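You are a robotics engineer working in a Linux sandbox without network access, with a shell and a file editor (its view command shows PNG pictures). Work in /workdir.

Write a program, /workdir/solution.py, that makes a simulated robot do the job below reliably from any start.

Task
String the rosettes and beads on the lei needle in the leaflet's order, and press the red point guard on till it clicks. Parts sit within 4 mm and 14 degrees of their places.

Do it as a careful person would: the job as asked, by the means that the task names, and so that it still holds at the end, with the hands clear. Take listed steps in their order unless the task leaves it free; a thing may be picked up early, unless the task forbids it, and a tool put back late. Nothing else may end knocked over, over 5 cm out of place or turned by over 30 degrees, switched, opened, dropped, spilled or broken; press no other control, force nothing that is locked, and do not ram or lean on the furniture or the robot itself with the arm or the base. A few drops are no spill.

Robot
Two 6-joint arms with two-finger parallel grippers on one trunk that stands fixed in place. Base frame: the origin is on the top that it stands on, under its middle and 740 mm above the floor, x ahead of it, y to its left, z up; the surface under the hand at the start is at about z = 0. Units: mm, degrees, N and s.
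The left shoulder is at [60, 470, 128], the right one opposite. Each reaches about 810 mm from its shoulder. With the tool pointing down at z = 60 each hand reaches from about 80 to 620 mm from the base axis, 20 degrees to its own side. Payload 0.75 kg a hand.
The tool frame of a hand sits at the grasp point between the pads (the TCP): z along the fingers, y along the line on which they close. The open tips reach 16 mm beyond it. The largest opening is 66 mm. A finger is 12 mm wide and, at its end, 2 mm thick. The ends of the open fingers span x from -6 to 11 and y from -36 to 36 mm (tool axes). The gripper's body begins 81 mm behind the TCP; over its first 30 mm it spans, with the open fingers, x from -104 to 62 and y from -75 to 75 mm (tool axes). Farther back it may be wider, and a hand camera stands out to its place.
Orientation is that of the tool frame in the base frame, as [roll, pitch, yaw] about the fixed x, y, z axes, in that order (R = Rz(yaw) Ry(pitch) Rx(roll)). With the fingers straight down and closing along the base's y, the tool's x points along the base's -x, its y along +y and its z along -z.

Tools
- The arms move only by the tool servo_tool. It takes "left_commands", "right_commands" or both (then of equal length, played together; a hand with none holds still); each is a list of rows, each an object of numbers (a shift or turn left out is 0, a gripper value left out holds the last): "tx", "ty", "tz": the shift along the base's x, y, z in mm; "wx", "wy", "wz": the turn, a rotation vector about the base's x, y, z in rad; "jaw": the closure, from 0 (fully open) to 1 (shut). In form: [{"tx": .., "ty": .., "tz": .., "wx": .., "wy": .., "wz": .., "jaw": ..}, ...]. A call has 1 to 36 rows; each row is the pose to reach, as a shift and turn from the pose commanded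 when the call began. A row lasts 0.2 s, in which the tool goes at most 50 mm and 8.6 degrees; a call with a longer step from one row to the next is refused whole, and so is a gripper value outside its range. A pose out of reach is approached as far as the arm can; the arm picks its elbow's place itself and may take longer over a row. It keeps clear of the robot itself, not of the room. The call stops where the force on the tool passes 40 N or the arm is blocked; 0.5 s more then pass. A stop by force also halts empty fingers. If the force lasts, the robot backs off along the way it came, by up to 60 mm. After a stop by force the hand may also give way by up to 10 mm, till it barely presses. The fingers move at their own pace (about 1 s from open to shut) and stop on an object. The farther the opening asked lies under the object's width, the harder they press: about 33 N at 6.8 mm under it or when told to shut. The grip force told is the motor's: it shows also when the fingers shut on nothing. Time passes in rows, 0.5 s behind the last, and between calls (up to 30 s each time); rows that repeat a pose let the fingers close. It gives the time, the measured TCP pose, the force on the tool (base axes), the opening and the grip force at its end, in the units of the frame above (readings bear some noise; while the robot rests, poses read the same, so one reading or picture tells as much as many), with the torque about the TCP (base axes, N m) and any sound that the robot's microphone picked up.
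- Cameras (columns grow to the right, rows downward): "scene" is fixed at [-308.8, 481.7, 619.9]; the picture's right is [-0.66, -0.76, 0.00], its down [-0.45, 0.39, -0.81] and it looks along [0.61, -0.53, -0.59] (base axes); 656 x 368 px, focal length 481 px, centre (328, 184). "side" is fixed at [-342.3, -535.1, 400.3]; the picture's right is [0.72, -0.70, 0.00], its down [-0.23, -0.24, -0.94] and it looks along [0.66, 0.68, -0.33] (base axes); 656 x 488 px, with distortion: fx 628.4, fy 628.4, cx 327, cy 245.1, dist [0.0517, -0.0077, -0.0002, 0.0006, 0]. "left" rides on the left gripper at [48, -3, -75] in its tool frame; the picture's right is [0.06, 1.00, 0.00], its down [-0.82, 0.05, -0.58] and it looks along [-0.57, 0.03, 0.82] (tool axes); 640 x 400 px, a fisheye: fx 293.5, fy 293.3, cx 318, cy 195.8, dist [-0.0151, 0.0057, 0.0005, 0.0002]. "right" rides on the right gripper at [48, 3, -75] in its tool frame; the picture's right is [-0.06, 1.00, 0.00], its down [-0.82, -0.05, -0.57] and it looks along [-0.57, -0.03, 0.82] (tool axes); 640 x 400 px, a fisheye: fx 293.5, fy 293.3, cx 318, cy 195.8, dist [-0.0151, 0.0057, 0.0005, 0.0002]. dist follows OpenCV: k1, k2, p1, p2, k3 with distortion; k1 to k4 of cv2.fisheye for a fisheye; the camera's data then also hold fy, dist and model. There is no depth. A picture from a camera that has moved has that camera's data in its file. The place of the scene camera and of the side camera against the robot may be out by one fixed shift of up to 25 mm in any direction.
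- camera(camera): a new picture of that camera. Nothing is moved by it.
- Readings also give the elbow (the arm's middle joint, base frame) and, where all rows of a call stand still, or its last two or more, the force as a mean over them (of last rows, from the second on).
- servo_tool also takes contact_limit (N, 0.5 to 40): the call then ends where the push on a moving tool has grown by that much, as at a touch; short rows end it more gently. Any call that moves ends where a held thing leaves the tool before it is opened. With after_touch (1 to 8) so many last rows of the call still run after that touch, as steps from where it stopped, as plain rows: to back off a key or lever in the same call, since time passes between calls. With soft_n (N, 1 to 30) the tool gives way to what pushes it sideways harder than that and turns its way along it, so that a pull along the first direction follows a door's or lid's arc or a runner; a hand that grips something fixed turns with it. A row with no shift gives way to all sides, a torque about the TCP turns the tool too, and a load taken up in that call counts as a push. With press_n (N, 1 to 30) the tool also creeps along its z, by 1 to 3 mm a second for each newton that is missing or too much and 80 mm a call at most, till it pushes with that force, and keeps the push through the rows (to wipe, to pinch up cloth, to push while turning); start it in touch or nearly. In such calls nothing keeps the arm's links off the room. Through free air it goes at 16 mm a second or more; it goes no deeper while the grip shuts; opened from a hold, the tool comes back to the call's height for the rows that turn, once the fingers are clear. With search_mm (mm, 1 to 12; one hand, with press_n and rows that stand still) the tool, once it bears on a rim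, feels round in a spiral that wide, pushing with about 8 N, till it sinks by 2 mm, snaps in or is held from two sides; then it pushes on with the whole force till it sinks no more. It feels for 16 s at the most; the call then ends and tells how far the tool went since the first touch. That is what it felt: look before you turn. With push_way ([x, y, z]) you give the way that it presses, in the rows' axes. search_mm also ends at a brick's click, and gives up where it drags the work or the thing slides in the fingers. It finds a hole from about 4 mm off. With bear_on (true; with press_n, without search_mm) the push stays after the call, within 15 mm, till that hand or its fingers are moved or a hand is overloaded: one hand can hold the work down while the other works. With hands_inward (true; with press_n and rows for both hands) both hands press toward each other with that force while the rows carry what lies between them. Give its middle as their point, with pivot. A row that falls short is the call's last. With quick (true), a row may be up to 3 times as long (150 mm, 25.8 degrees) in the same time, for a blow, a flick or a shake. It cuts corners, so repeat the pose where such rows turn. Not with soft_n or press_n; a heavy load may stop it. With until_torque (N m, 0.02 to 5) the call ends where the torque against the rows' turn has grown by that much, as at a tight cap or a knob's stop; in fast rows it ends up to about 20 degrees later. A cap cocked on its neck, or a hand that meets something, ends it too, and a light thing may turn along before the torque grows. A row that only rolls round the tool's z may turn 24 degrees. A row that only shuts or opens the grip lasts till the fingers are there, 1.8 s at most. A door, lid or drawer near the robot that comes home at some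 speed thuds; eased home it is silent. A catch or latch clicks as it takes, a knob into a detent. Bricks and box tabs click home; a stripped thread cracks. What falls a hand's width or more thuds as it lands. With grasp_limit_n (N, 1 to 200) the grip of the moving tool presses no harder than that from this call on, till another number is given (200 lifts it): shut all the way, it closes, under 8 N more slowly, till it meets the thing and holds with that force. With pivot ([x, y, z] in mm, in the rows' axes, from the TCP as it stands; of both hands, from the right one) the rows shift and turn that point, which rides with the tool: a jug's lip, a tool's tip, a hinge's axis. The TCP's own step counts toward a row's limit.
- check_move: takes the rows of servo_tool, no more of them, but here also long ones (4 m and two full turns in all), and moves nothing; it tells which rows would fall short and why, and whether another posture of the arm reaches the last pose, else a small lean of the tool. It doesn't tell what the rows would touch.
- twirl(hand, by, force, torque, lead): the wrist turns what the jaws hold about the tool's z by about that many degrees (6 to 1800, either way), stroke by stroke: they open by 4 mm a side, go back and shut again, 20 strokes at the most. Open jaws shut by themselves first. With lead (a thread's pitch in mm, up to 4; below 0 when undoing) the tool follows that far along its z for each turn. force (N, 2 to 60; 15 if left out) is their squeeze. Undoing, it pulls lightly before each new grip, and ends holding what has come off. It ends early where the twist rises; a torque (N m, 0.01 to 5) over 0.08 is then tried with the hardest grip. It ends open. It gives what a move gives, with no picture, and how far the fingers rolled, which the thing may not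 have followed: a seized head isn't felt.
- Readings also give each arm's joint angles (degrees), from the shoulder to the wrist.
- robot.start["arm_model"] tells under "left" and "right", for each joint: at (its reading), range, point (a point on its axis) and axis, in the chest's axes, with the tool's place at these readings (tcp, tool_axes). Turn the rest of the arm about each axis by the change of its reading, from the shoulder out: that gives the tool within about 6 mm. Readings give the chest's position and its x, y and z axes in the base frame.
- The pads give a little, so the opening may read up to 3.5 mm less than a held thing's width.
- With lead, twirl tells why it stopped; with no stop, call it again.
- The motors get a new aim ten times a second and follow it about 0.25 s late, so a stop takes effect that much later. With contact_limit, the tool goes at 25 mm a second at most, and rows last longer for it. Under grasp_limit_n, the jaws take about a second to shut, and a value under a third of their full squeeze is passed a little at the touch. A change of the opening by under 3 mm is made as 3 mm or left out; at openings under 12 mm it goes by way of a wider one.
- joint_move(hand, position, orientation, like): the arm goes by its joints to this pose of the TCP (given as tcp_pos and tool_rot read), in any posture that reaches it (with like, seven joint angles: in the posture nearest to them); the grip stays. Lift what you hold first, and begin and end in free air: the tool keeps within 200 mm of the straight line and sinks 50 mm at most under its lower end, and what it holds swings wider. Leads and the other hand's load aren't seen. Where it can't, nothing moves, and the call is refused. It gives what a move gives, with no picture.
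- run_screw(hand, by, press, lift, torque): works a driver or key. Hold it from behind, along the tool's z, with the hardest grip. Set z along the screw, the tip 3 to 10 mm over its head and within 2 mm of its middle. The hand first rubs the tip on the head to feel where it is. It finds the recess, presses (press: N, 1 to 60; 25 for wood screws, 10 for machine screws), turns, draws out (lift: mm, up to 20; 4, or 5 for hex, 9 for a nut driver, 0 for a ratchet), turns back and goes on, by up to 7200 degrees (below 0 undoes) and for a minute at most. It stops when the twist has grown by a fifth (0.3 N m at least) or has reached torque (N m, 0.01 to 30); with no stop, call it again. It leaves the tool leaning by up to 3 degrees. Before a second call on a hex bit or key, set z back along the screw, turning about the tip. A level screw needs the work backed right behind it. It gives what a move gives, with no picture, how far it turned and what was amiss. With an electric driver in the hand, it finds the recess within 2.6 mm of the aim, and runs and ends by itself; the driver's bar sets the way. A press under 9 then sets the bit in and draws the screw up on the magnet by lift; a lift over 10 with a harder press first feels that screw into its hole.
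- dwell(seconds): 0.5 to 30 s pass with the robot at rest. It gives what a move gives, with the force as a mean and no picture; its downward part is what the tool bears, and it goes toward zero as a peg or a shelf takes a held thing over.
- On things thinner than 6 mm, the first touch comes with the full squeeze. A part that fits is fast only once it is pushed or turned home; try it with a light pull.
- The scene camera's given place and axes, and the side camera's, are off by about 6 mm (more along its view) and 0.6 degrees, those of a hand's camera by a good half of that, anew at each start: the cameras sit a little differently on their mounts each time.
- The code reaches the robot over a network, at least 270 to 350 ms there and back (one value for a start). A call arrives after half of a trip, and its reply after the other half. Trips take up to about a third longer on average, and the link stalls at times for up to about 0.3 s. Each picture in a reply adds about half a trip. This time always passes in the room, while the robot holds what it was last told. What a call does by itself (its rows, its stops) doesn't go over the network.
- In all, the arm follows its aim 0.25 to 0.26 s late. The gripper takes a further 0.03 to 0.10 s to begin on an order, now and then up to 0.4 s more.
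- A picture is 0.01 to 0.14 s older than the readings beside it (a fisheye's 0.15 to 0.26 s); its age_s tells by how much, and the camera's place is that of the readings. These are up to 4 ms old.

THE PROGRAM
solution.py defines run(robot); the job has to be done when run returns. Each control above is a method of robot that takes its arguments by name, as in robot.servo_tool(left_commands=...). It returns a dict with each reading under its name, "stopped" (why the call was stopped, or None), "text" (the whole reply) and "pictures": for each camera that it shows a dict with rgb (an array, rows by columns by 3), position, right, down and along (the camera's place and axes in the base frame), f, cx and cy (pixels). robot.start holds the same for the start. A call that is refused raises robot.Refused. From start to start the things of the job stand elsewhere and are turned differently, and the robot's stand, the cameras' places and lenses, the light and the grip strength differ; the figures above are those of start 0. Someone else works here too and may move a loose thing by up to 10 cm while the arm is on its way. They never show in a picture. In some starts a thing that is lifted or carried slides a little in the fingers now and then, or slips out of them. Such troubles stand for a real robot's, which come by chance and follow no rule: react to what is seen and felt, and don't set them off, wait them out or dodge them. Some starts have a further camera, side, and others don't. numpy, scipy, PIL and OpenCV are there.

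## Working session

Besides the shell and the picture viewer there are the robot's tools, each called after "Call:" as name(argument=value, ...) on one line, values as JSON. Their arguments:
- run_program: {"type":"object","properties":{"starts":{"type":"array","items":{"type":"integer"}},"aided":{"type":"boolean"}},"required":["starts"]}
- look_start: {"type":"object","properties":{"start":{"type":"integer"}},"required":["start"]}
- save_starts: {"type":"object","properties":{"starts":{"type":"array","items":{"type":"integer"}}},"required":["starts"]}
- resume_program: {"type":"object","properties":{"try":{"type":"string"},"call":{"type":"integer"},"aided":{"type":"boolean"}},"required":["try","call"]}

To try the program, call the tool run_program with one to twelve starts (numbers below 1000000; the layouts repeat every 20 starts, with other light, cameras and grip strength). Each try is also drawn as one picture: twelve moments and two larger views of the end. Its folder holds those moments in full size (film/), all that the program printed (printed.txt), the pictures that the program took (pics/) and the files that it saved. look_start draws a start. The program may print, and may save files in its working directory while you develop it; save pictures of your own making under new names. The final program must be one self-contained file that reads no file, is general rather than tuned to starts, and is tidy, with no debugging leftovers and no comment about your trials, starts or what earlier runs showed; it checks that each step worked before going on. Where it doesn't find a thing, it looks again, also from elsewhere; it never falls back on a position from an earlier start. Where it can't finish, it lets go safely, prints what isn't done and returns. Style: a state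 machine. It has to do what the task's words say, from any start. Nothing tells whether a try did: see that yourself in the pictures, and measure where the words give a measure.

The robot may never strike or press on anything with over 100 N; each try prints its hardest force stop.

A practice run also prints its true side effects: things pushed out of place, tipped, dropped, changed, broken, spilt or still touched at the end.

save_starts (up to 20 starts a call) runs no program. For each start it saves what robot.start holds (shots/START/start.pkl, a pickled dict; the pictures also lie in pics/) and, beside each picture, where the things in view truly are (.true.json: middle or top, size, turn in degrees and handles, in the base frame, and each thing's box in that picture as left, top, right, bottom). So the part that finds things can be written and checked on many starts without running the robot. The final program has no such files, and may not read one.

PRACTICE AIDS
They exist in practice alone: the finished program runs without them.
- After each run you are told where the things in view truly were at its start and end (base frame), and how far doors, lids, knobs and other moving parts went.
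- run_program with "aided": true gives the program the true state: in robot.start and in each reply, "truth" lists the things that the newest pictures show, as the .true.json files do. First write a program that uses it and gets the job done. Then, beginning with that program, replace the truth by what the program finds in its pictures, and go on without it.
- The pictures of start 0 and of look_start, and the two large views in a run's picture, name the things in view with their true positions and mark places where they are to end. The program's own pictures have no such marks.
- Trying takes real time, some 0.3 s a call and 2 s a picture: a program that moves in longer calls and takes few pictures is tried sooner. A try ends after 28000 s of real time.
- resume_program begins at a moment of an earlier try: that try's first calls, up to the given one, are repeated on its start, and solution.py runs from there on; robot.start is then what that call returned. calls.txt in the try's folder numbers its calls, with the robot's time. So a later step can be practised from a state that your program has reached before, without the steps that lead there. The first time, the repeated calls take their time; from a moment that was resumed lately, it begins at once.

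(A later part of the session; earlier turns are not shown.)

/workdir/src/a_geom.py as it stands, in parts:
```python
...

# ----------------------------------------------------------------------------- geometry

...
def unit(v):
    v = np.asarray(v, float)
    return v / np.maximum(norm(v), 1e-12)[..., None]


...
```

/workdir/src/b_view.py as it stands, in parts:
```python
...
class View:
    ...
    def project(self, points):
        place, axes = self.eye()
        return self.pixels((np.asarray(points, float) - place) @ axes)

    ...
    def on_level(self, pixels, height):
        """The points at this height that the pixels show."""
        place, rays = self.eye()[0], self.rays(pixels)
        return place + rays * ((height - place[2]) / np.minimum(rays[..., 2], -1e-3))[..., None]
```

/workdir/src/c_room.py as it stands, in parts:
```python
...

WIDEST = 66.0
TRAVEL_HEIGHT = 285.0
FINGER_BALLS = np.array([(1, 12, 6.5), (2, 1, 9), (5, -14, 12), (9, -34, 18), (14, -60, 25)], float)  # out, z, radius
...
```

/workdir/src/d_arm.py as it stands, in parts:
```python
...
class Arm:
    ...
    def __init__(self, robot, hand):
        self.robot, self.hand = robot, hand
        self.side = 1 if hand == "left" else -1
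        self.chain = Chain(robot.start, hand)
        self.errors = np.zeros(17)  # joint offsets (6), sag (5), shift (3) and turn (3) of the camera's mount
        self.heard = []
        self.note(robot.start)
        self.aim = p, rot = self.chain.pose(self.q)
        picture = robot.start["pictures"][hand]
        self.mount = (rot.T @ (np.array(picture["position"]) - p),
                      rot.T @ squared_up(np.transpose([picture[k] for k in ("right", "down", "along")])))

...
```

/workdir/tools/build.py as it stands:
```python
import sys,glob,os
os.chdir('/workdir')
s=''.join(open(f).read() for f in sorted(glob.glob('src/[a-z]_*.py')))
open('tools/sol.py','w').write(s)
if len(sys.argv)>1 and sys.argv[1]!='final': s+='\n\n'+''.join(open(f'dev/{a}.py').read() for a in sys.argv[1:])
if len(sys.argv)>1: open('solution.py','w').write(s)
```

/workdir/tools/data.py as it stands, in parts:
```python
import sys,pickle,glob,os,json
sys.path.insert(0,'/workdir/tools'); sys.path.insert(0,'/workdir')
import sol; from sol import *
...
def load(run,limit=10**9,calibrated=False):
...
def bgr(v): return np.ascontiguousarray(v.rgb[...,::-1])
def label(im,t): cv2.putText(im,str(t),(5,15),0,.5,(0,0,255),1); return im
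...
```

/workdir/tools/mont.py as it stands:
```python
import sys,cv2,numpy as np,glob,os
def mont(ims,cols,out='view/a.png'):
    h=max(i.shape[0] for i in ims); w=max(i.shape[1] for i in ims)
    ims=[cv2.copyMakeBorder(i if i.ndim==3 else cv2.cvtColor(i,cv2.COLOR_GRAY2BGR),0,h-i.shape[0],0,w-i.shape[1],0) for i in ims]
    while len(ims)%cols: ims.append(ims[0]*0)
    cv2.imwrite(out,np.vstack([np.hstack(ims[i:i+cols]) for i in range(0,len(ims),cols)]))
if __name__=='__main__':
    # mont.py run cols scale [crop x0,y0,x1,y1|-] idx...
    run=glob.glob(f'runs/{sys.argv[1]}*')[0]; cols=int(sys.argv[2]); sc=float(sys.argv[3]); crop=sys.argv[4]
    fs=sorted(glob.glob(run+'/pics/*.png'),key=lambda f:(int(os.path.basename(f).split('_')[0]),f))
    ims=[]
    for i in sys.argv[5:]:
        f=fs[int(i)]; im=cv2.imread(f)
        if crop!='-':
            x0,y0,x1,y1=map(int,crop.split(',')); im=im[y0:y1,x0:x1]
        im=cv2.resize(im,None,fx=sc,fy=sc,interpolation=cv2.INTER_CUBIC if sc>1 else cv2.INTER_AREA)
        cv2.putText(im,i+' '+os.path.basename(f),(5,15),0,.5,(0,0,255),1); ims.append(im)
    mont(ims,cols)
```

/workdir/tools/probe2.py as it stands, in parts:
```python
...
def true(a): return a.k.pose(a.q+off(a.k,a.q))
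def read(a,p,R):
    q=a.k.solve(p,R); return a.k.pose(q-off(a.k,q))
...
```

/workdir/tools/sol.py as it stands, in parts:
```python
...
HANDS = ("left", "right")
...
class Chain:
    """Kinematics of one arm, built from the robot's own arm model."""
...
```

Call:
run_program(starts=[221,17,12,14,7,8,18,1189], aided=true)

```text
start 221: the program ran to its end; ended at 80 s after 38 calls; force stops 0; side effects: none; picture: runs/016_start221/film.png
truly, at the start (base frame, mm): large black bead middle [260.0, -324.0, 20.0], turned 178.0 degrees; blue rosette middle [230.0, 185.0, 21.0], turned -90.0 degrees; purple bead middle [327.0, -453.0, 7.0], turned 57.0 degrees; pink rosette middle [230.0, 25.0, 21.0], turned -90.0 degrees; green bead middle [204.0, -455.0, 7.0], turned -148.0 degrees; white rosette middle [230.0, 105.0, 21.0], turned -90.0 degrees; large black bead middle [282.0, -401.0, 20.0], turned 93.0 degrees; pink rosette middle [320.0, 105.0, 21.0], turned -90.0 degrees; purple bead middle [394.0, -68.0, 16.0], turned 31.0 degrees; white rosette middle [320.0, 185.0, 21.0], turned -90.0 degrees; green bead middle [339.0, -261.0, 16.0], turned -116.0 degrees; blue rosette middle [320.0, 25.0, 21.0], turned -90.0 degrees; point guard middle [343.0, -98.0, 16.0], turned 85.0 degrees; needle stand middle [260.0, -100.0, 103.0], turned -90.0 degrees; lei needle board middle [295.0, -100.0, 12.0], turned -90.0 degrees; lei leaflet middle [557.0, -145.0, 133.0], turned -93.0 degrees
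truly, at the end (base frame, mm): large black bead middle [260.0, -324.0, 20.0], turned 178.0 degrees; blue rosette middle [230.0, 185.0, 21.0], turned -90.0 degrees; purple bead middle [327.0, -453.0, 7.0], turned 57.0 degrees; pink rosette middle [230.0, 25.0, 21.0], turned -90.0 degrees; green bead middle [204.0, -455.0, 7.0], turned -148.0 degrees; white rosette middle [230.0, 105.0, 21.0], turned -90.0 degrees; large black bead middle [282.0, -401.0, 20.0], turned 93.0 degrees; pink rosette middle [320.0, 105.0, 21.0], turned -90.0 degrees; purple bead middle [394.0, -68.0, 16.0], turned 31.0 degrees; white rosette middle [320.0, 185.0, 21.0], turned -90.0 degrees; green bead middle [339.0, -261.0, 16.0], turned -116.0 degrees; blue rosette middle [320.0, 25.0, 21.0], turned -90.0 degrees; point guard middle [343.0, -98.0, 16.0], turned 85.0 degrees; teal t-shirt middle [515.0, -656.0, 28.0], its own corners (two of the hem, then the upper outer ends) [[452.0, -638.0, 2.0], [481.0, -725.0, 2.0], [511.0, -752.0, 1.0], [471.0, -574.0, 1.0]], the middle of its top edge [615.0, -677.0, 2.0], 20% lying open

start 17: the program crashed; ended at 2 s after 1 calls; force stops 0; side effects: none; picture: runs/016_start17/film.png
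truly, at the start (base frame, mm): large black bead middle [337.0, -314.0, 20.0], turned -143.0 degrees; blue rosette middle [180.0, 285.0, 21.0], turned -90.0 degrees; purple bead middle [137.0, -146.0, 16.0], turned 178.0 degrees; pink rosette middle [180.0, 125.0, 21.0], turned -90.0 degrees; green bead middle [207.0, -295.0, 16.0], turned 77.0 degrees; white rosette middle [180.0, 205.0, 21.0], turned -90.0 degrees; large black bead middle [355.0, -254.0, 20.0], turned 165.0 degrees; pink rosette middle [270.0, 205.0, 21.0], turned -90.0 degrees; purple bead middle [298.0, 0.0, 16.0], turned -162.0 degrees; white rosette middle [270.0, 285.0, 21.0], turned -90.0 degrees; green bead middle [387.0, -125.0, 7.0], turned -150.0 degrees; blue rosette middle [270.0, 125.0, 21.0], turned -90.0 degrees; point guard middle [362.0, -40.0, 16.0], turned 20.0 degrees; lei leaflet middle [524.0, 14.0, 133.0], turned -91.0 degrees; lei needle board middle [245.0, 0.0, 12.0], turned -90.0 degrees; needle stand middle [210.0, 0.0, 103.0], turned -90.0 degrees
truly, at the end (base frame, mm): large black bead middle [337.0, -314.0, 20.0], turned -143.0 degrees; blue rosette middle [180.0, 285.0, 21.0], turned -90.0 degrees; purple bead middle [137.0, -146.0, 16.0], turned 178.0 degrees; pink rosette middle [180.0, 125.0, 21.0], turned -90.0 degrees; green bead middle [207.0, -295.0, 16.0], turned 77.0 degrees; white rosette middle [180.0, 205.0, 21.0], turned -90.0 degrees; large black bead middle [355.0, -254.0, 20.0], turned 165.0 degrees; pink rosette middle [270.0, 205.0, 21.0], turned -90.0 degrees; purple bead middle [298.0, 0.0, 16.0], turned -162.0 degrees; white rosette middle [270.0, 285.0, 21.0], turned -90.0 degrees; green bead middle [387.0, -125.0, 7.0], turned -150.0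 degrees; blue rosette middle [270.0, 125.0, 21.0], turned -90.0 degrees; point guard middle [362.0, -40.0, 16.0], turned 20.0 degrees; lei leaflet middle [524.0, 14.0, 133.0], turned -91.0 degrees; needle stand middle [210.0, 0.0, 103.0], turned -90.0 degrees; lei needle board middle [245.0, 0.0, 12.0], turned -90.0 degrees
Traceback (most recent call last):
  File "solution.py", line 416, in run
    p, rot = arm.pose(); arm.nudge([0, 0, max(0, 300 - p[2])], 4)
                         ~~~~~~~~~^^^^^^^^^^^^^^^^^^^^^^^^^^^^^^^
  File "solution.py", line 365, in nudge
    self.play([(p + np.asarray(shift, float) * (i + 1) / rows, rot) for i in range(rows)], **options)
    ~~~~~~~~~^^^^^^^^^^^^^^^^^^^^^^^^^^^^^^^^^^^^^^^^^^^^^^^^^^^^^^^^^^^^^^^^^^^^^^^^^^^^^^^^^^^^^^^^
  File "solution.py", line 350, in play
    raise Trouble(f"the {self.hand} arm did not get through its move ({reply['stopped'] or 'out of reach'})")
<run_path>.Trouble: the left arm did not get through its move (out of reach)

start 12: the program crashed; ended at 3 s after 2 calls; force stops 0; side effects: none; picture: runs/016_start12/film.png
truly, at the start (base frame, mm): large black bead middle [176.0, 63.0, 20.0], turned 162.0 degrees; blue rosette middle [230.0, 335.0, 21.0], turned -90.0 degrees; purple bead middle [151.0, -59.0, 7.0], turned -46.0 degrees; pink rosette middle [230.0, 175.0, 21.0], turned -90.0 degrees; green bead middle [145.0, -268.0, 9.0], turned -102.0 degrees; white rosette middle [230.0, 255.0, 21.0], turned -90.0 degrees; large black bead middle [151.0, -7.0, 11.0], turned 65.0 degrees; pink rosette middle [320.0, 255.0, 21.0], turned -90.0 degrees; purple bead middle [396.0, 71.0, 16.0], turned 136.0 degrees; white rosette middle [320.0, 335.0, 21.0], turned -90.0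 degrees; green bead middle [376.0, 222.0, 16.0], turned -49.0 degrees; blue rosette middle [320.0, 175.0, 21.0], turned -90.0 degrees; point guard middle [418.0, -168.0, 16.0], turned -6.0 degrees; needle stand middle [260.0, 50.0, 103.0], turned -90.0 degrees; lei needle board middle [295.0, 50.0, 12.0], turned -90.0 degrees; lei leaflet middle [561.0, 138.0, 133.0], turned -95.0 degrees
truly, at the end (base frame, mm): large black bead middle [176.0, 63.0, 20.0], turned 162.0 degrees; blue rosette middle [230.0, 335.0, 21.0], turned -90.0 degrees; purple bead middle [151.0, -59.0, 7.0], turned -46.0 degrees; pink rosette middle [230.0, 175.0, 21.0], turned -90.0 degrees; green bead middle [145.0, -268.0, 9.0], turned -102.0 degrees; white rosette middle [230.0, 255.0, 21.0], turned -90.0 degrees; large black bead middle [151.0, -7.0, 11.0], turned 65.0 degrees; pink rosette middle [320.0, 255.0, 21.0], turned -90.0 degrees; purple bead middle [396.0, 71.0, 16.0], turned 136.0 degrees; white rosette middle [320.0, 335.0, 21.0], turned -90.0 degrees; green bead middle [376.0, 222.0, 16.0], turned -49.0 degrees; blue rosette middle [320.0, 175.0, 21.0], turned -90.0 degrees; point guard middle [418.0, -168.0, 16.0], turned -6.0 degrees; needle stand middle [260.0, 50.0, 103.0], turned -90.0 degrees; lei needle board middle [295.0, 50.0, 12.0], turned -90.0 degrees; lei leaflet middle [561.0, 138.0, 133.0], turned -95.0 degrees
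Traceback (most recent call last):
  File "solution.py", line 416, in run
    p, rot = arm.pose(); arm.nudge([0, 0, max(0, 300 - p[2])], 4)
                         ~~~~~~~~~^^^^^^^^^^^^^^^^^^^^^^^^^^^^^^^
  File "solution.py", line 365, in nudge
    self.play([(p + np.asarray(shift, float) * (i + 1) / rows, rot) for i in range(rows)], **options)
    ~~~~~~~~~^^^^^^^^^^^^^^^^^^^^^^^^^^^^^^^^^^^^^^^^^^^^^^^^^^^^^^^^^^^^^^^^^^^^^^^^^^^^^^^^^^^^^^^^
  File "solution.py", line 350, in play
    raise Trouble(f"the {self.hand} arm did not get through its move ({reply['stopped'] or 'out of reach'})")
<run_path>.Trouble: the right arm did not get through its move (out of reach)

start 14: the program crashed; ended at 2 s after 1 calls; force stops 0; side effects: none; picture: runs/016_start14/film.png
truly, at the start (base frame, mm): large black bead middle [340.0, -265.0, 11.0], turned 124.0 degrees; blue rosette middle [130.0, 285.0, 21.0], turned -90.0 degrees; purple bead middle [87.0, -109.0, 16.0], turned 178.0 degrees; pink rosette middle [130.0, 125.0, 21.0], turned -90.0 degrees; green bead middle [115.0, -264.0, 16.0], turned -112.0 degrees; white rosette middle [130.0, 205.0, 21.0], turned -90.0 degrees; large black bead middle [281.0, -261.0, 20.0], turned 115.0 degrees; pink rosette middle [220.0, 205.0, 21.0], turned -90.0 degrees; purple bead middle [314.0, 24.0, 16.0], turned 172.0 degrees; white rosette middle [220.0, 285.0, 21.0], turned -90.0 degrees; green bead middle [256.0, -29.0, 16.0], turned 12.0 degrees; blue rosette middle [220.0, 125.0, 21.0], turned -90.0 degrees; point guard middle [235.0, -185.0, 16.0], turned 162.0 degrees; lei leaflet middle [462.0, 106.0, 133.0], turned -85.0 degrees; lei needle board middle [195.0, 0.0, 12.0], turned -90.0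 degrees; needle stand middle [160.0, 0.0, 103.0], turned -90.0 degrees
truly, at the end (base frame, mm): large black bead middle [340.0, -265.0, 11.0], turned 124.0 degrees; blue rosette middle [130.0, 285.0, 21.0], turned -90.0 degrees; purple bead middle [87.0, -109.0, 16.0], turned 178.0 degrees; pink rosette middle [130.0, 125.0, 21.0], turned -90.0 degrees; green bead middle [115.0, -264.0, 16.0], turned -112.0 degrees; white rosette middle [130.0, 205.0, 21.0], turned -90.0 degrees; large black bead middle [281.0, -261.0, 20.0], turned 115.0 degrees; pink rosette middle [220.0, 205.0, 21.0], turned -90.0 degrees; purple bead middle [314.0, 24.0, 16.0], turned 172.0 degrees; white rosette middle [220.0, 285.0, 21.0], turned -90.0 degrees; green bead middle [256.0, -29.0, 16.0], turned 12.0 degrees; blue rosette middle [220.0, 125.0, 21.0], turned -90.0 degrees; point guard middle [235.0, -185.0, 16.0], turned 162.0 degrees; lei leaflet middle [462.0, 106.0, 133.0], turned -85.0 degrees; lei needle board middle [195.0, 0.0, 12.0], turned -90.0 degrees; needle stand middle [160.0, 0.0, 103.0], turned -90.0 degrees
Traceback (most recent call last):
  File "solution.py", line 416, in run
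    p, rot = arm.pose(); arm.nudge([0, 0, max(0, 300 - p[2])], 4)
                         ~~~~~~~~~^^^^^^^^^^^^^^^^^^^^^^^^^^^^^^^
  File "solution.py", line 365, in nudge
    self.play([(p + np.asarray(shift, float) * (i + 1) / rows, rot) for i in range(rows)], **options)
    ~~~~~~~~~^^^^^^^^^^^^^^^^^^^^^^^^^^^^^^^^^^^^^^^^^^^^^^^^^^^^^^^^^^^^^^^^^^^^^^^^^^^^^^^^^^^^^^^^
  File "solution.py", line 350, in play
    raise Trouble(f"the {self.hand} arm did not get through its move ({reply['stopped'] or 'out of reach'})")
<run_path>.Trouble: the left arm did not get through its move (out of reach)

start 7: the program crashed; ended at 1 s after 1 calls; force stops 0; side effects: none; picture: runs/016_start7/film.png
truly, at the start (base frame, mm): large black bead middle [124.0, -216.0, 11.0], turned 55.0 degrees; blue rosette middle [230.0, 235.0, 21.0], turned -90.0 degrees; purple bead middle [180.0, 111.0, 16.0], turned -137.0 degrees; pink rosette middle [230.0, 75.0, 21.0], turned -90.0 degrees; green bead middle [149.0, -369.0, 9.0], turned -163.0 degrees; white rosette middle [230.0, 155.0, 21.0], turned -90.0 degrees; large black bead middle [110.0, -59.0, 11.0], turned 124.0 degrees; pink rosette middle [320.0, 155.0, 21.0], turned -90.0 degrees; purple bead middle [379.0, -160.0, 16.0], turned 103.0 degrees; white rosette middle [320.0, 235.0, 21.0], turned -90.0 degrees; green bead middle [373.0, 38.0, 16.0], turned 145.0 degrees; blue rosette middle [320.0, 75.0, 21.0], turned -90.0 degrees; point guard middle [334.0, -214.0, 16.0], turned 140.0 degrees; lei leaflet middle [556.0, 25.0, 133.0], turned -95.0 degrees; needle stand middle [260.0, -50.0, 103.0], turned -90.0 degrees; lei needle board middle [295.0, -50.0, 12.0], turned -90.0 degrees
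truly, at the end (base frame, mm): large black bead middle [124.0, -216.0, 11.0], turned 55.0 degrees; blue rosette middle [230.0, 235.0, 21.0], turned -90.0 degrees; purple bead middle [180.0, 111.0, 16.0], turned -137.0 degrees; pink rosette middle [230.0, 75.0, 21.0], turned -90.0 degrees; green bead middle [149.0, -369.0, 9.0], turned -163.0 degrees; white rosette middle [230.0, 155.0, 21.0], turned -90.0 degrees; large black bead middle [110.0, -59.0, 11.0], turned 124.0 degrees; pink rosette middle [320.0, 155.0, 21.0], turned -90.0 degrees; purple bead middle [379.0, -160.0, 16.0], turned 103.0 degrees; white rosette middle [320.0, 235.0, 21.0], turned -90.0 degrees; green bead middle [373.0, 38.0, 16.0], turned 145.0 degrees; blue rosette middle [320.0, 75.0, 21.0], turned -90.0 degrees; point guard middle [334.0, -214.0, 16.0], turned 140.0 degrees; lei leaflet middle [556.0, 25.0, 133.0], turned -95.0 degrees; needle stand middle [260.0, -50.0, 103.0], turned -90.0 degrees; lei needle board middle [295.0, -50.0, 12.0], turned -90.0 degrees
Traceback (most recent call last):
  File "solution.py", line 416, in run
    p, rot = arm.pose(); arm.nudge([0, 0, max(0, 300 - p[2])], 4)
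                         ~~~~~~~~~^^^^^^^^^^^^^^^^^^^^^^^^^^^^^^^
  File "solution.py", line 365, in nudge
    self.play([(p + np.asarray(shift, float) * (i + 1) / rows, rot) for i in range(rows)], **options)
    ~~~~~~~~~^^^^^^^^^^^^^^^^^^^^^^^^^^^^^^^^^^^^^^^^^^^^^^^^^^^^^^^^^^^^^^^^^^^^^^^^^^^^^^^^^^^^^^^^
  File "solution.py", line 350, in play
    raise Trouble(f"the {self.hand} arm did not get through its move ({reply['stopped'] or 'out of reach'})")
<run_path>.Trouble: the left arm did not get through its move (out of reach)

start 8: the program ran to its end; ended at 78 s after 38 calls; force stops 0; side effects: none; picture: runs/016_start8/film.png
truly, at the start (base frame, mm): large black bead middle [204.0, -164.0, 20.0], turned -95.0 degrees; blue rosette middle [230.0, 235.0, 21.0], turned -90.0 degrees; purple bead middle [154.0, -65.0, 9.0], turned 91.0 degrees; pink rosette middle [230.0, 75.0, 21.0], turned -90.0 degrees; green bead middle [265.0, -295.0, 16.0], turned -77.0 degrees; white rosette middle [230.0, 155.0, 21.0], turned -90.0 degrees; large black bead middle [146.0, -159.0, 11.0], turned -13.0 degrees; pink rosette middle [320.0, 155.0, 21.0], turned -90.0 degrees; purple bead middle [353.0, -110.0, 16.0], turned -26.0 degrees; white rosette middle [320.0, 235.0, 21.0], turned -90.0 degrees; green bead middle [378.0, 23.0, 16.0], turned 128.0 degrees; blue rosette middle [320.0, 75.0, 21.0], turned -90.0 degrees; point guard middle [328.0, -250.0, 16.0], turned -88.0 degrees; needle stand middle [260.0, -50.0, 103.0], turned -90.0 degrees; lei needle board middle [295.0, -50.0, 12.0], turned -90.0 degrees; lei leaflet middle [573.0, 6.0, 133.0], turned -90.0 degrees
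truly, at the end (base frame, mm): large black bead middle [204.0, -164.0, 20.0], turned -95.0 degrees; blue rosette middle [230.0, 235.0, 21.0], turned -90.0 degrees; purple bead middle [154.0, -65.0, 9.0], turned 91.0 degrees; pink rosette middle [230.0, 75.0, 21.0], turned -90.0 degrees; green bead middle [265.0, -295.0, 16.0], turned -77.0 degrees; white rosette middle [230.0, 155.0, 21.0], turned -90.0 degrees; large black bead middle [146.0, -159.0, 11.0], turned -13.0 degrees; pink rosette middle [320.0, 155.0, 21.0], turned -90.0 degrees; purple bead middle [353.0, -110.0, 16.0], turned -26.0 degrees; white rosette middle [320.0, 235.0, 21.0], turned -90.0 degrees; green bead middle [378.0, 23.0, 16.0], turned 128.0 degrees; blue rosette middle [320.0, 75.0, 21.0], turned -90.0 degrees; point guard middle [328.0, -250.0, 16.0], turned -88.0 degrees; teal t-shirt middle [515.0, -606.0, 28.0], its own corners (two of the hem, then the upper outer ends) [[452.0, -588.0, 2.0], [481.0, -675.0, 2.0], [511.0, -702.0, 1.0], [471.0, -524.0, 1.0]], the middle of its top edge [615.0, -627.0, 2.0], 20% lying open; folded teal t-shirt middle [140.0, -775.0, 31.0], turned -89.0 degrees

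start 18: the program ran to its end; ended at 80 s after 38 calls; force stops 0; side effects: none; picture: runs/016_start18/film.png
truly, at the start (base frame, mm): large black bead middle [66.0, 47.0, 11.0], turned 76.0 degrees; blue rosette middle [180.0, 285.0, 21.0], turned -90.0 degrees; purple bead middle [335.0, -300.0, 16.0], turned 160.0 degrees; pink rosette middle [180.0, 125.0, 21.0], turned -90.0 degrees; green bead middle [98.0, -246.0, 9.0], turned 96.0 degrees; white rosette middle [180.0, 205.0, 21.0], turned -90.0 degrees; large black bead middle [280.0, -307.0, 20.0], turned 39.0 degrees; pink rosette middle [270.0, 205.0, 21.0], turned -90.0 degrees; purple bead middle [345.0, -124.0, 16.0], turned -144.0 degrees; white rosette middle [270.0, 285.0, 21.0], turned -90.0 degrees; green bead middle [337.0, 23.0, 16.0], turned -49.0 degrees; blue rosette middle [270.0, 125.0, 21.0], turned -90.0 degrees; point guard middle [271.0, -129.0, 16.0], turned 149.0 degrees; lei leaflet middle [496.0, -28.0, 133.0], turned -88.0 degrees; needle stand middle [210.0, 0.0, 103.0], turned -90.0 degrees; lei needle board middle [245.0, 0.0, 12.0], turned -90.0 degrees
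truly, at the end (base frame, mm): large black bead middle [66.0, 47.0, 11.0], turned 76.0 degrees; blue rosette middle [180.0, 285.0, 21.0], turned -90.0 degrees; purple bead middle [335.0, -300.0, 16.0], turned 160.0 degrees; pink rosette middle [180.0, 125.0, 21.0], turned -90.0 degrees; green bead middle [98.0, -246.0, 9.0], turned 96.0 degrees; white rosette middle [180.0, 205.0, 21.0], turned -90.0 degrees; large black bead middle [280.0, -307.0, 20.0], turned 39.0 degrees; pink rosette middle [270.0, 205.0, 21.0], turned -90.0 degrees; purple bead middle [345.0, -124.0, 16.0], turned -144.0 degrees; white rosette middle [270.0, 285.0, 21.0], turned -90.0 degrees; green bead middle [337.0, 23.0, 16.0], turned -49.0 degrees; blue rosette middle [270.0, 125.0, 21.0], turned -90.0 degrees; point guard middle [271.0, -129.0, 16.0], turned 149.0 degrees; teal t-shirt middle [465.0, -556.0, 28.0], its own corners (two of the hem, then the upper outer ends) [[402.0, -538.0, 2.0], [431.0, -625.0, 2.0], [461.0, -652.0, 1.0], [421.0, -474.0, 1.0]], the middle of its top edge [565.0, -577.0, 2.0], 20% lying open; folded teal t-shirt middle [90.0, -725.0, 31.0], turned -89.0 degrees; folded teal t-shirt middle [100.0, -721.0, 10.0], turned -91.0 degrees

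start 1189: the program ran to its end; ended at 80 s after 38 calls; force stops 0; side effects: none; picture: runs/016_start1189/film.png
truly, at the start (base frame, mm): large black bead middle [124.0, -108.0, 20.0], turned 38.0 degrees; blue rosette middle [180.0, 335.0, 21.0], turned -90.0 degrees; purple bead middle [171.0, -44.0, 16.0], turned -105.0 degrees; pink rosette middle [180.0, 175.0, 21.0], turned -90.0 degrees; green bead middle [127.0, -251.0, 16.0], turned 120.0 degrees; white rosette middle [180.0, 255.0, 21.0], turned -90.0 degrees; large black bead middle [228.0, -268.0, 20.0], turned -40.0 degrees; pink rosette middle [270.0, 255.0, 21.0], turned -90.0 degrees; purple bead middle [353.0, 64.0, 16.0], turned 119.0 degrees; white rosette middle [270.0, 335.0, 21.0], turned -90.0 degrees; green bead middle [291.0, 58.0, 16.0], turned -80.0 degrees; blue rosette middle [270.0, 175.0, 21.0], turned -90.0 degrees; point guard middle [389.0, -106.0, 7.0], turned -40.0 degrees; lei needle board middle [245.0, 50.0, 12.0], turned -90.0 degrees; needle stand middle [210.0, 50.0, 103.0], turned -90.0 degrees; lei leaflet middle [524.0, 40.0, 133.0], turned -90.0 degrees
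truly, at the end (base frame, mm): large black bead middle [124.0, -108.0, 20.0], turned 38.0 degrees; blue rosette middle [180.0, 335.0, 21.0], turned -90.0 degrees; purple bead middle [171.0, -44.0, 16.0], turned -105.0 degrees; pink rosette middle [180.0, 175.0, 21.0], turned -90.0 degrees; green bead middle [127.0, -251.0, 16.0], turned 120.0 degrees; white rosette middle [180.0, 255.0, 21.0], turned -90.0 degrees; large black bead middle [228.0, -268.0, 20.0], turned -40.0 degrees; pink rosette middle [270.0, 255.0, 21.0], turned -90.0 degrees; purple bead middle [353.0, 64.0, 16.0], turned 119.0 degrees; white rosette middle [270.0, 335.0, 21.0], turned -90.0 degrees; green bead middle [291.0, 58.0, 16.0], turned -80.0 degrees; blue rosette middle [270.0, 175.0, 21.0], turned -90.0 degrees; point guard middle [389.0, -106.0, 7.0], turned -40.0 degrees; teal t-shirt middle [465.0, -506.0, 28.0], its own corners (two of the hem, then the upper outer ends) [[402.0, -488.0, 2.0], [431.0, -575.0, 2.0], [461.0, -602.0, 1.0], [421.0, -424.0, 1.0]], the middle of its top edge [565.0, -527.0, 2.0], 20% lying open; folded teal t-shirt middle [90.0, -675.0, 31.0], turned -89.0 degrees; folded teal t-shirt middle [100.0, -671.0, 10.0], turned -91.0 degrees
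```

```bash
cd /workdir; python3 - <<'E'
import sys; sys.path.insert(0,'tools')
from data import *
A=[]
for d in glob.glob('shots/*'):
    st=pickle.load(open(d+'/start.pkl','rb')); A.append(np.r_[st['left_tcp_pos'],st['right_tcp_pos'],st['chest position'],st['arm_model']['left']['point'][1]])
    k=Chain(st,'left')
A=np.array(A); print(A.min(0),A.max(0),sep='\n')
# colour statistics from true boxes
S={}
for d in glob.glob('shots/*'):
  for h in HANDS:
    im=cv2.imread(f'{d}/pics/000_{h}.png')[...,::-1].astype(float)
    lit=im[(im.min(-1)>80)&(im.max(-1)<245)]; L=np.log(lit); w=np.median(L-L.mean(1,keepdims=True),0)
    L=np.log(im+12)-w; u=L[...,0]-L[...,1]; v=(L[...,0]+L[...,1])/2-L[...,2]; a=(2*L[...,0]-L[...,1]-L[...,2])/3; b=(L[...,1]-L[...,2])/3**.5
    S.setdefault('white',[]).append(np.r_[w,0])
    for t in json.load(open(f'{d}/pics/000_{h}.true.json'))['things']:
        if 'box' not in t: continue
        x0,y0,x1,y1=t['box']
        if y0<2 or y1>130 or x0<70 or x1>570 or 'leaflet' in t['name']: continue
        sl=np.s_[y0:y1+1,x0:x1+1]; c=np.hypot(a[sl],b[sl]); m=c>=np.percentile(c,70)
        if 'board' in t['name']: m=c>=0
        if 'black' in t['name']: m=im[sl].max(-1)<=np.percentile(im[sl].max(-1),35)
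        if 'white' in t['name']: m=im[sl].max(-1)>=np.percentile(im[sl].max(-1),70)
        aa,bb=np.median(a[sl][m]),np.median(b[sl][m]); S.setdefault(t['name'],[]).append([np.degrees(np.arctan2(bb,aa))%360,np.hypot(aa,bb),np.median(im[sl].max(-1)[m]),np.median(im[sl].max(-1)[m])/np.median(lit.max(-1))])
for k,v in S.items(): v=np.array(v); print(k,len(v),*[np.percentile(v[:,i],[0,10,50,90,100]) for i in (0,1,3)])
E
```

```text
[ 273.7   15.6  201.9  264.8 -323.7  221.1   -0.3   -0.3  127.7   60.   470.     0. ]
[396.  471.  327.2 414.  -32.  343.9   0.2   0.2 128.2  60.  470.    0. ]
white 80 [-0.06 -0.02  0.02  0.07  0.13] [-0.03 -0.01  0.    0.01  0.02] [0. 0. 0. 0. 0.]
blue rosette 33 [235.31 235.82 236.55 237.   238.49] [0.41 0.43 0.45 0.46 0.46] [0.62 0.69 0.8  0.9  0.93]
pink rosette 27 [316.69 318.09 319.58 325.05 327.13] [0.25 0.25 0.27 0.28 0.28] [0.86 0.93 1.06 1.14 1.17]
white rosette 28 [  1.76  14.29 311.23 337.57 354.65] [0.01 0.01 0.02 0.02 0.04] [1.09 1.16 1.24 1.34 1.37]
green bead 66 [145.72 154.38 156.71 159.09 160.12] [0.18 0.29 0.42 0.47 0.53] [0.54 0.62 0.75 0.88 1.12]
large black bead 34 [  1.82   8.34 279.28 349.29 356.46] [0.02 0.02 0.04 0.06 0.1 ] [0.24 0.28 0.31 0.39 0.43]
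point guard 42 [353.08 353.35 353.98 355.2  357.16] [0.65 0.67 0.71 0.73 0.79] [0.92 0.97 1.08 1.2  1.58]
purple bead 66 [270.03 274.61 278.49 281.18 291.05] [0.17 0.28 0.38 0.41 0.44] [0.69 0.74 0.86 0.99 1.22]
needle stand 3 [172.91 173.66 176.66 177.66 177.91] [0.16 0.18 0.22 0.22 0.22] [0.92 0.95 1.03 1.05 1.06]
```

```bash
cd /workdir; cat > src/b_vision.py <<'E'
E
rm src/b_vision.py; cat > src/aa_kinds.py <<'E'
E
rm src/aa_kinds.py
python3 - <<'E'
s=open('/workdir/src/a_geom.py').read()
i=s.index('# ------')
head='''from dataclasses import dataclass, field

import cv2
import numpy as np
from scipy import ndimage, optimize
from scipy.spatial.transform import Rotation

UP = np.array([0.0, 0.0, 1.0])
HANDS = ("left", "right")
WIDEST = 66.0
BOARD_TOP = 9.0


@dataclass(frozen=True)
class Kind:
    """A sort of thing: a body of revolution and its colour (hue in degrees, least strength)."""
    name: str
    form: str
    radius: float
    half: float
    hue: float = None
    strength: float = 0.0


BLACK = Kind("black bead", "bead", 13.5, 11.0)
PURPLE = Kind("purple bead", "bead", 9.0, 7.0, 279, 0.2)
GREEN = Kind("green bead", "bead", 9.0, 7.0, 155, 0.2)
BLUE = Kind("blue rosette", "rosette", 24.0, 4.0, 236, 0.26)
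PINK = Kind("pink rosette", "rosette", 24.0, 4.0, 316, 0.15)
WHITE = Kind("white rosette", "rosette", 24.0, 4.0)
GUARD = Kind("point guard", "guard", 7.0, 10.5, 354, 0.35)
STAND = Kind("needle stand", "disc", 55.0, 9.0, 176, 0.12)
KINDS = (BLACK, PURPLE, GREEN, BLUE, PINK, WHITE, GUARD, STAND)
LEAFLET_ORDER = (BLACK, BLUE, PURPLE, PINK, GREEN, WHITE, BLACK, PINK, PURPLE, WHITE, GREEN, BLUE, GUARD)


'''
open('/workdir/src/a_geom.py','w').write(head+s[i:])
s=open('/workdir/src/c_room.py').read().replace('WIDEST = 66.0\n',''); open('/workdir/src/c_room.py','w').write(s)
s=open('/workdir/src/d_arm.py').read().replace('''        self.heard = []
''','''        self.heard = []
        self.white = neutral([robot.start["pictures"][hand]["rgb"]])
'''); open('/workdir/src/d_arm.py','w').write(s)
E
cat >> src/b_view.py <<'E'

    def colours(self, pixels):
        """The white-balanced colours at these pixels."""
        at = np.asarray(pixels, np.float32)
        found = cv2.remap(self.rgb.astype(np.float32), at.reshape(len(at), -1, 2), None, cv2.INTER_LINEAR)
        return found.reshape(at.shape[:-1] + (3,)) / self.arm.white

    def level(self):
        """The usual brightness of the lit surroundings."""
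        bright = self.rgb[::4, ::4].max(-1)
        return float(np.median(bright[bright > 0.55 * np.percentile(bright, 85)]))

    def hidden(self):
        """Where the fingers, other large dark things or the lens's rim hide the table."""
        dark = (cv2.blur(self.rgb, (3, 3)).max(-1) < 0.47 * self.level()).astype(np.uint8)
        _, labels, stats, _ = cv2.connectedComponentsWithStats(dark)
        edge = np.unique(np.r_[labels[-1], labels[:, 0], labels[:, -1]])
        mask = np.isin(labels, edge[(edge > 0) & (stats[edge, cv2.CC_STAT_AREA] > 1500)]).astype(np.uint8)
        mask[[0, -1]] = mask[:, [0, -1]] = 1
        return cv2.dilate(mask, np.ones((3, 3)))


def neutral(pictures):
    """The colour cast that the pictures have in common."""
    rgb = np.concatenate([np.asarray(p, float)[::4, ::4].reshape(-1, 3) for p in pictures])
    logs = np.log(rgb[(rgb.min(1) > 80) & (rgb.max(1) < 245)])
    return np.exp(np.median(logs - logs.mean(1, keepdims=True), 0)).astype(np.float32)


def tint(rgb):
    """Colour without brightness, as a complex number: its angle is the hue, its size the strength."""
    r, g, b = np.moveaxis(np.log(rgb + 12), -1, 0)
    return (2 * r - g - b) / 3 + 1j * (g - b) / np.sqrt(3)


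def coloured(shade, kind):
    """Which tints are those of this kind of thing."""
    turned = shade * np.exp(-1j * np.radians(kind.hue))
    return (turned.real > kind.strength) & (np.abs(turned.imag) < 0.36 * turned.real)


@dataclass
class Sighting:
    """A thing seen in one picture."""
    kind: Kind
    view: View
    pixel: np.ndarray

    def place(self):
        return self.view.on_level(self.pixel, usual_height(self.kind))


def usual_height(kind):
    return 21.0 if kind.form == "rosette" else BOARD_TOP + min(kind.half, kind.radius) - 2 * (kind is not STAND)


def disc(radius):
    return cv2.getStructuringElement(cv2.MORPH_ELLIPSE, (2 * radius + 1,) * 2)


def sightings(view, kinds=KINDS, height=18.0, step=1.25):
    """All that looks like one of the kinds, sought in a map of the table drawn from the picture."""
    eye = view.eye()[0]
    reach = np.arange(-1.45, 1.45, step / (eye[2] - height)) * (eye[2] - height)
    xs, ys = (reach[(low < eye[i] + reach) & (eye[i] + reach < high)] + eye[i]
              for i, (low, high) in enumerate(((-150, 700), (-680, 680))))
    grid = np.stack([*np.meshgrid(xs, ys, indexing="ij"), np.full((len(xs), len(ys)), height)], -1)
    pixels = view.project(grid).astype(np.float32)
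    hidden = cv2.remap(view.hidden(), pixels, None, cv2.INTER_NEAREST, borderValue=1) > 0
    hidden[[0, -1]] = hidden[:, [0, -1]] = True
    rgb = cv2.GaussianBlur(view.colours(pixels), (0, 0), 0.7)
    shade, bright = tint(rgb), np.clip(rgb.max(-1), 1, 255)
    ground = cv2.medianBlur(bright.astype(np.uint8), 2 * int(38 / step) + 1) + 1.0
    found = []
    for kind in kinds:
        if kind is BLACK:
            mask = (bright < 0.58 * ground) & (np.abs(shade) < 0.2)
        elif kind is WHITE:
            mask = (np.abs(np.log(bright / ground)) > 0.17) & (np.abs(shade) < 0.12)
        else:
            mask = coloured(shade, kind)
        mask = cv2.morphologyEx((mask & ~hidden).astype(np.uint8), cv2.MORPH_CLOSE, disc(3 if kind.form == "rosette" else 1))
        mask = cv2.morphologyEx(ndimage.binary_fill_holes(mask).astype(np.uint8), cv2.MORPH_OPEN, disc(int(kind.radius / 3 / step) + 1))
        for contour in cv2.findContours(mask, cv2.RETR_EXTERNAL, cv2.CHAIN_APPROX_NONE)[0]:
            hull = cv2.convexHull(contour)
            moments = cv2.moments(hull)
            if moments["m00"] < 20:
                continue
            column, row = moments["m10"] / moments["m00"], moments["m01"] / moments["m00"]
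            place = np.array([xs[0] + row * step, ys[0] + column * step, height])
            slant = 1 / unit(eye - place)[2]
            stretch = slant if kind.form in ("bead", "guard") else 1 + 0.3 * (slant - 1)
            size = (np.sqrt(moments["m00"] / np.pi / stretch) + 0.5) * step / (8.2 if kind is GUARD else kind.radius)
            low, high = np.linalg.eigvalsh([[moments["mu20"], moments["mu11"]], [moments["mu11"], moments["mu02"]]])
            inside = cv2.fillConvexPoly(np.zeros_like(mask), hull, 1)
            rim = cv2.dilate(inside, disc(3)) > cv2.dilate(inside, disc(1))
            plausible = (0.72 < size < 1.25 and cv2.contourArea(contour) > 0.85 * moments["m00"]
                         and np.sqrt(high / low) < stretch * (1.8 if kind is GUARD else 1.3)
                         and hidden[rim].mean() < 0.04 and np.mean(np.abs(shade[rim]) < 0.19) > 0.6)
            if kind is WHITE:
                plausible = plausible and bright[inside > 0].mean() > 0.75 * ground[inside > 0].mean()
            if plausible:
                found.append(Sighting(kind, view, view.project(place)))
    return found
E
python3 tools/build.py; cat > /tmp/t3.py <<'E'
import sys,time; sys.path.insert(0,'/workdir/tools')
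from data import *
run=sys.argv[1]; r,a,V=load(run); ims=[]
for h in HANDS: a[h].white=neutral([v.rgb for v in V if v.arm is a[h]])
t=time.time()
for i,v in enumerate(V):
    im=bgr(v); im[v.hidden()>0]//=2
    for s in sightings(v):
        x,y=map(int,s.pixel); cv2.circle(im,(x,y),2,(0,255,255),-1); cv2.putText(im,s.kind.name[:3],(x+6,y-6),0,.55,(0,0,255),2)
    ims.append(label(cv2.resize(im,None,fx=.75,fy=.75,interpolation=cv2.INTER_AREA),i))
print((time.time()-t)/len(V)); mont(ims,4)
E
python3 /tmp/t3.py 016_start221
```

```text
0.2566658705472946
```

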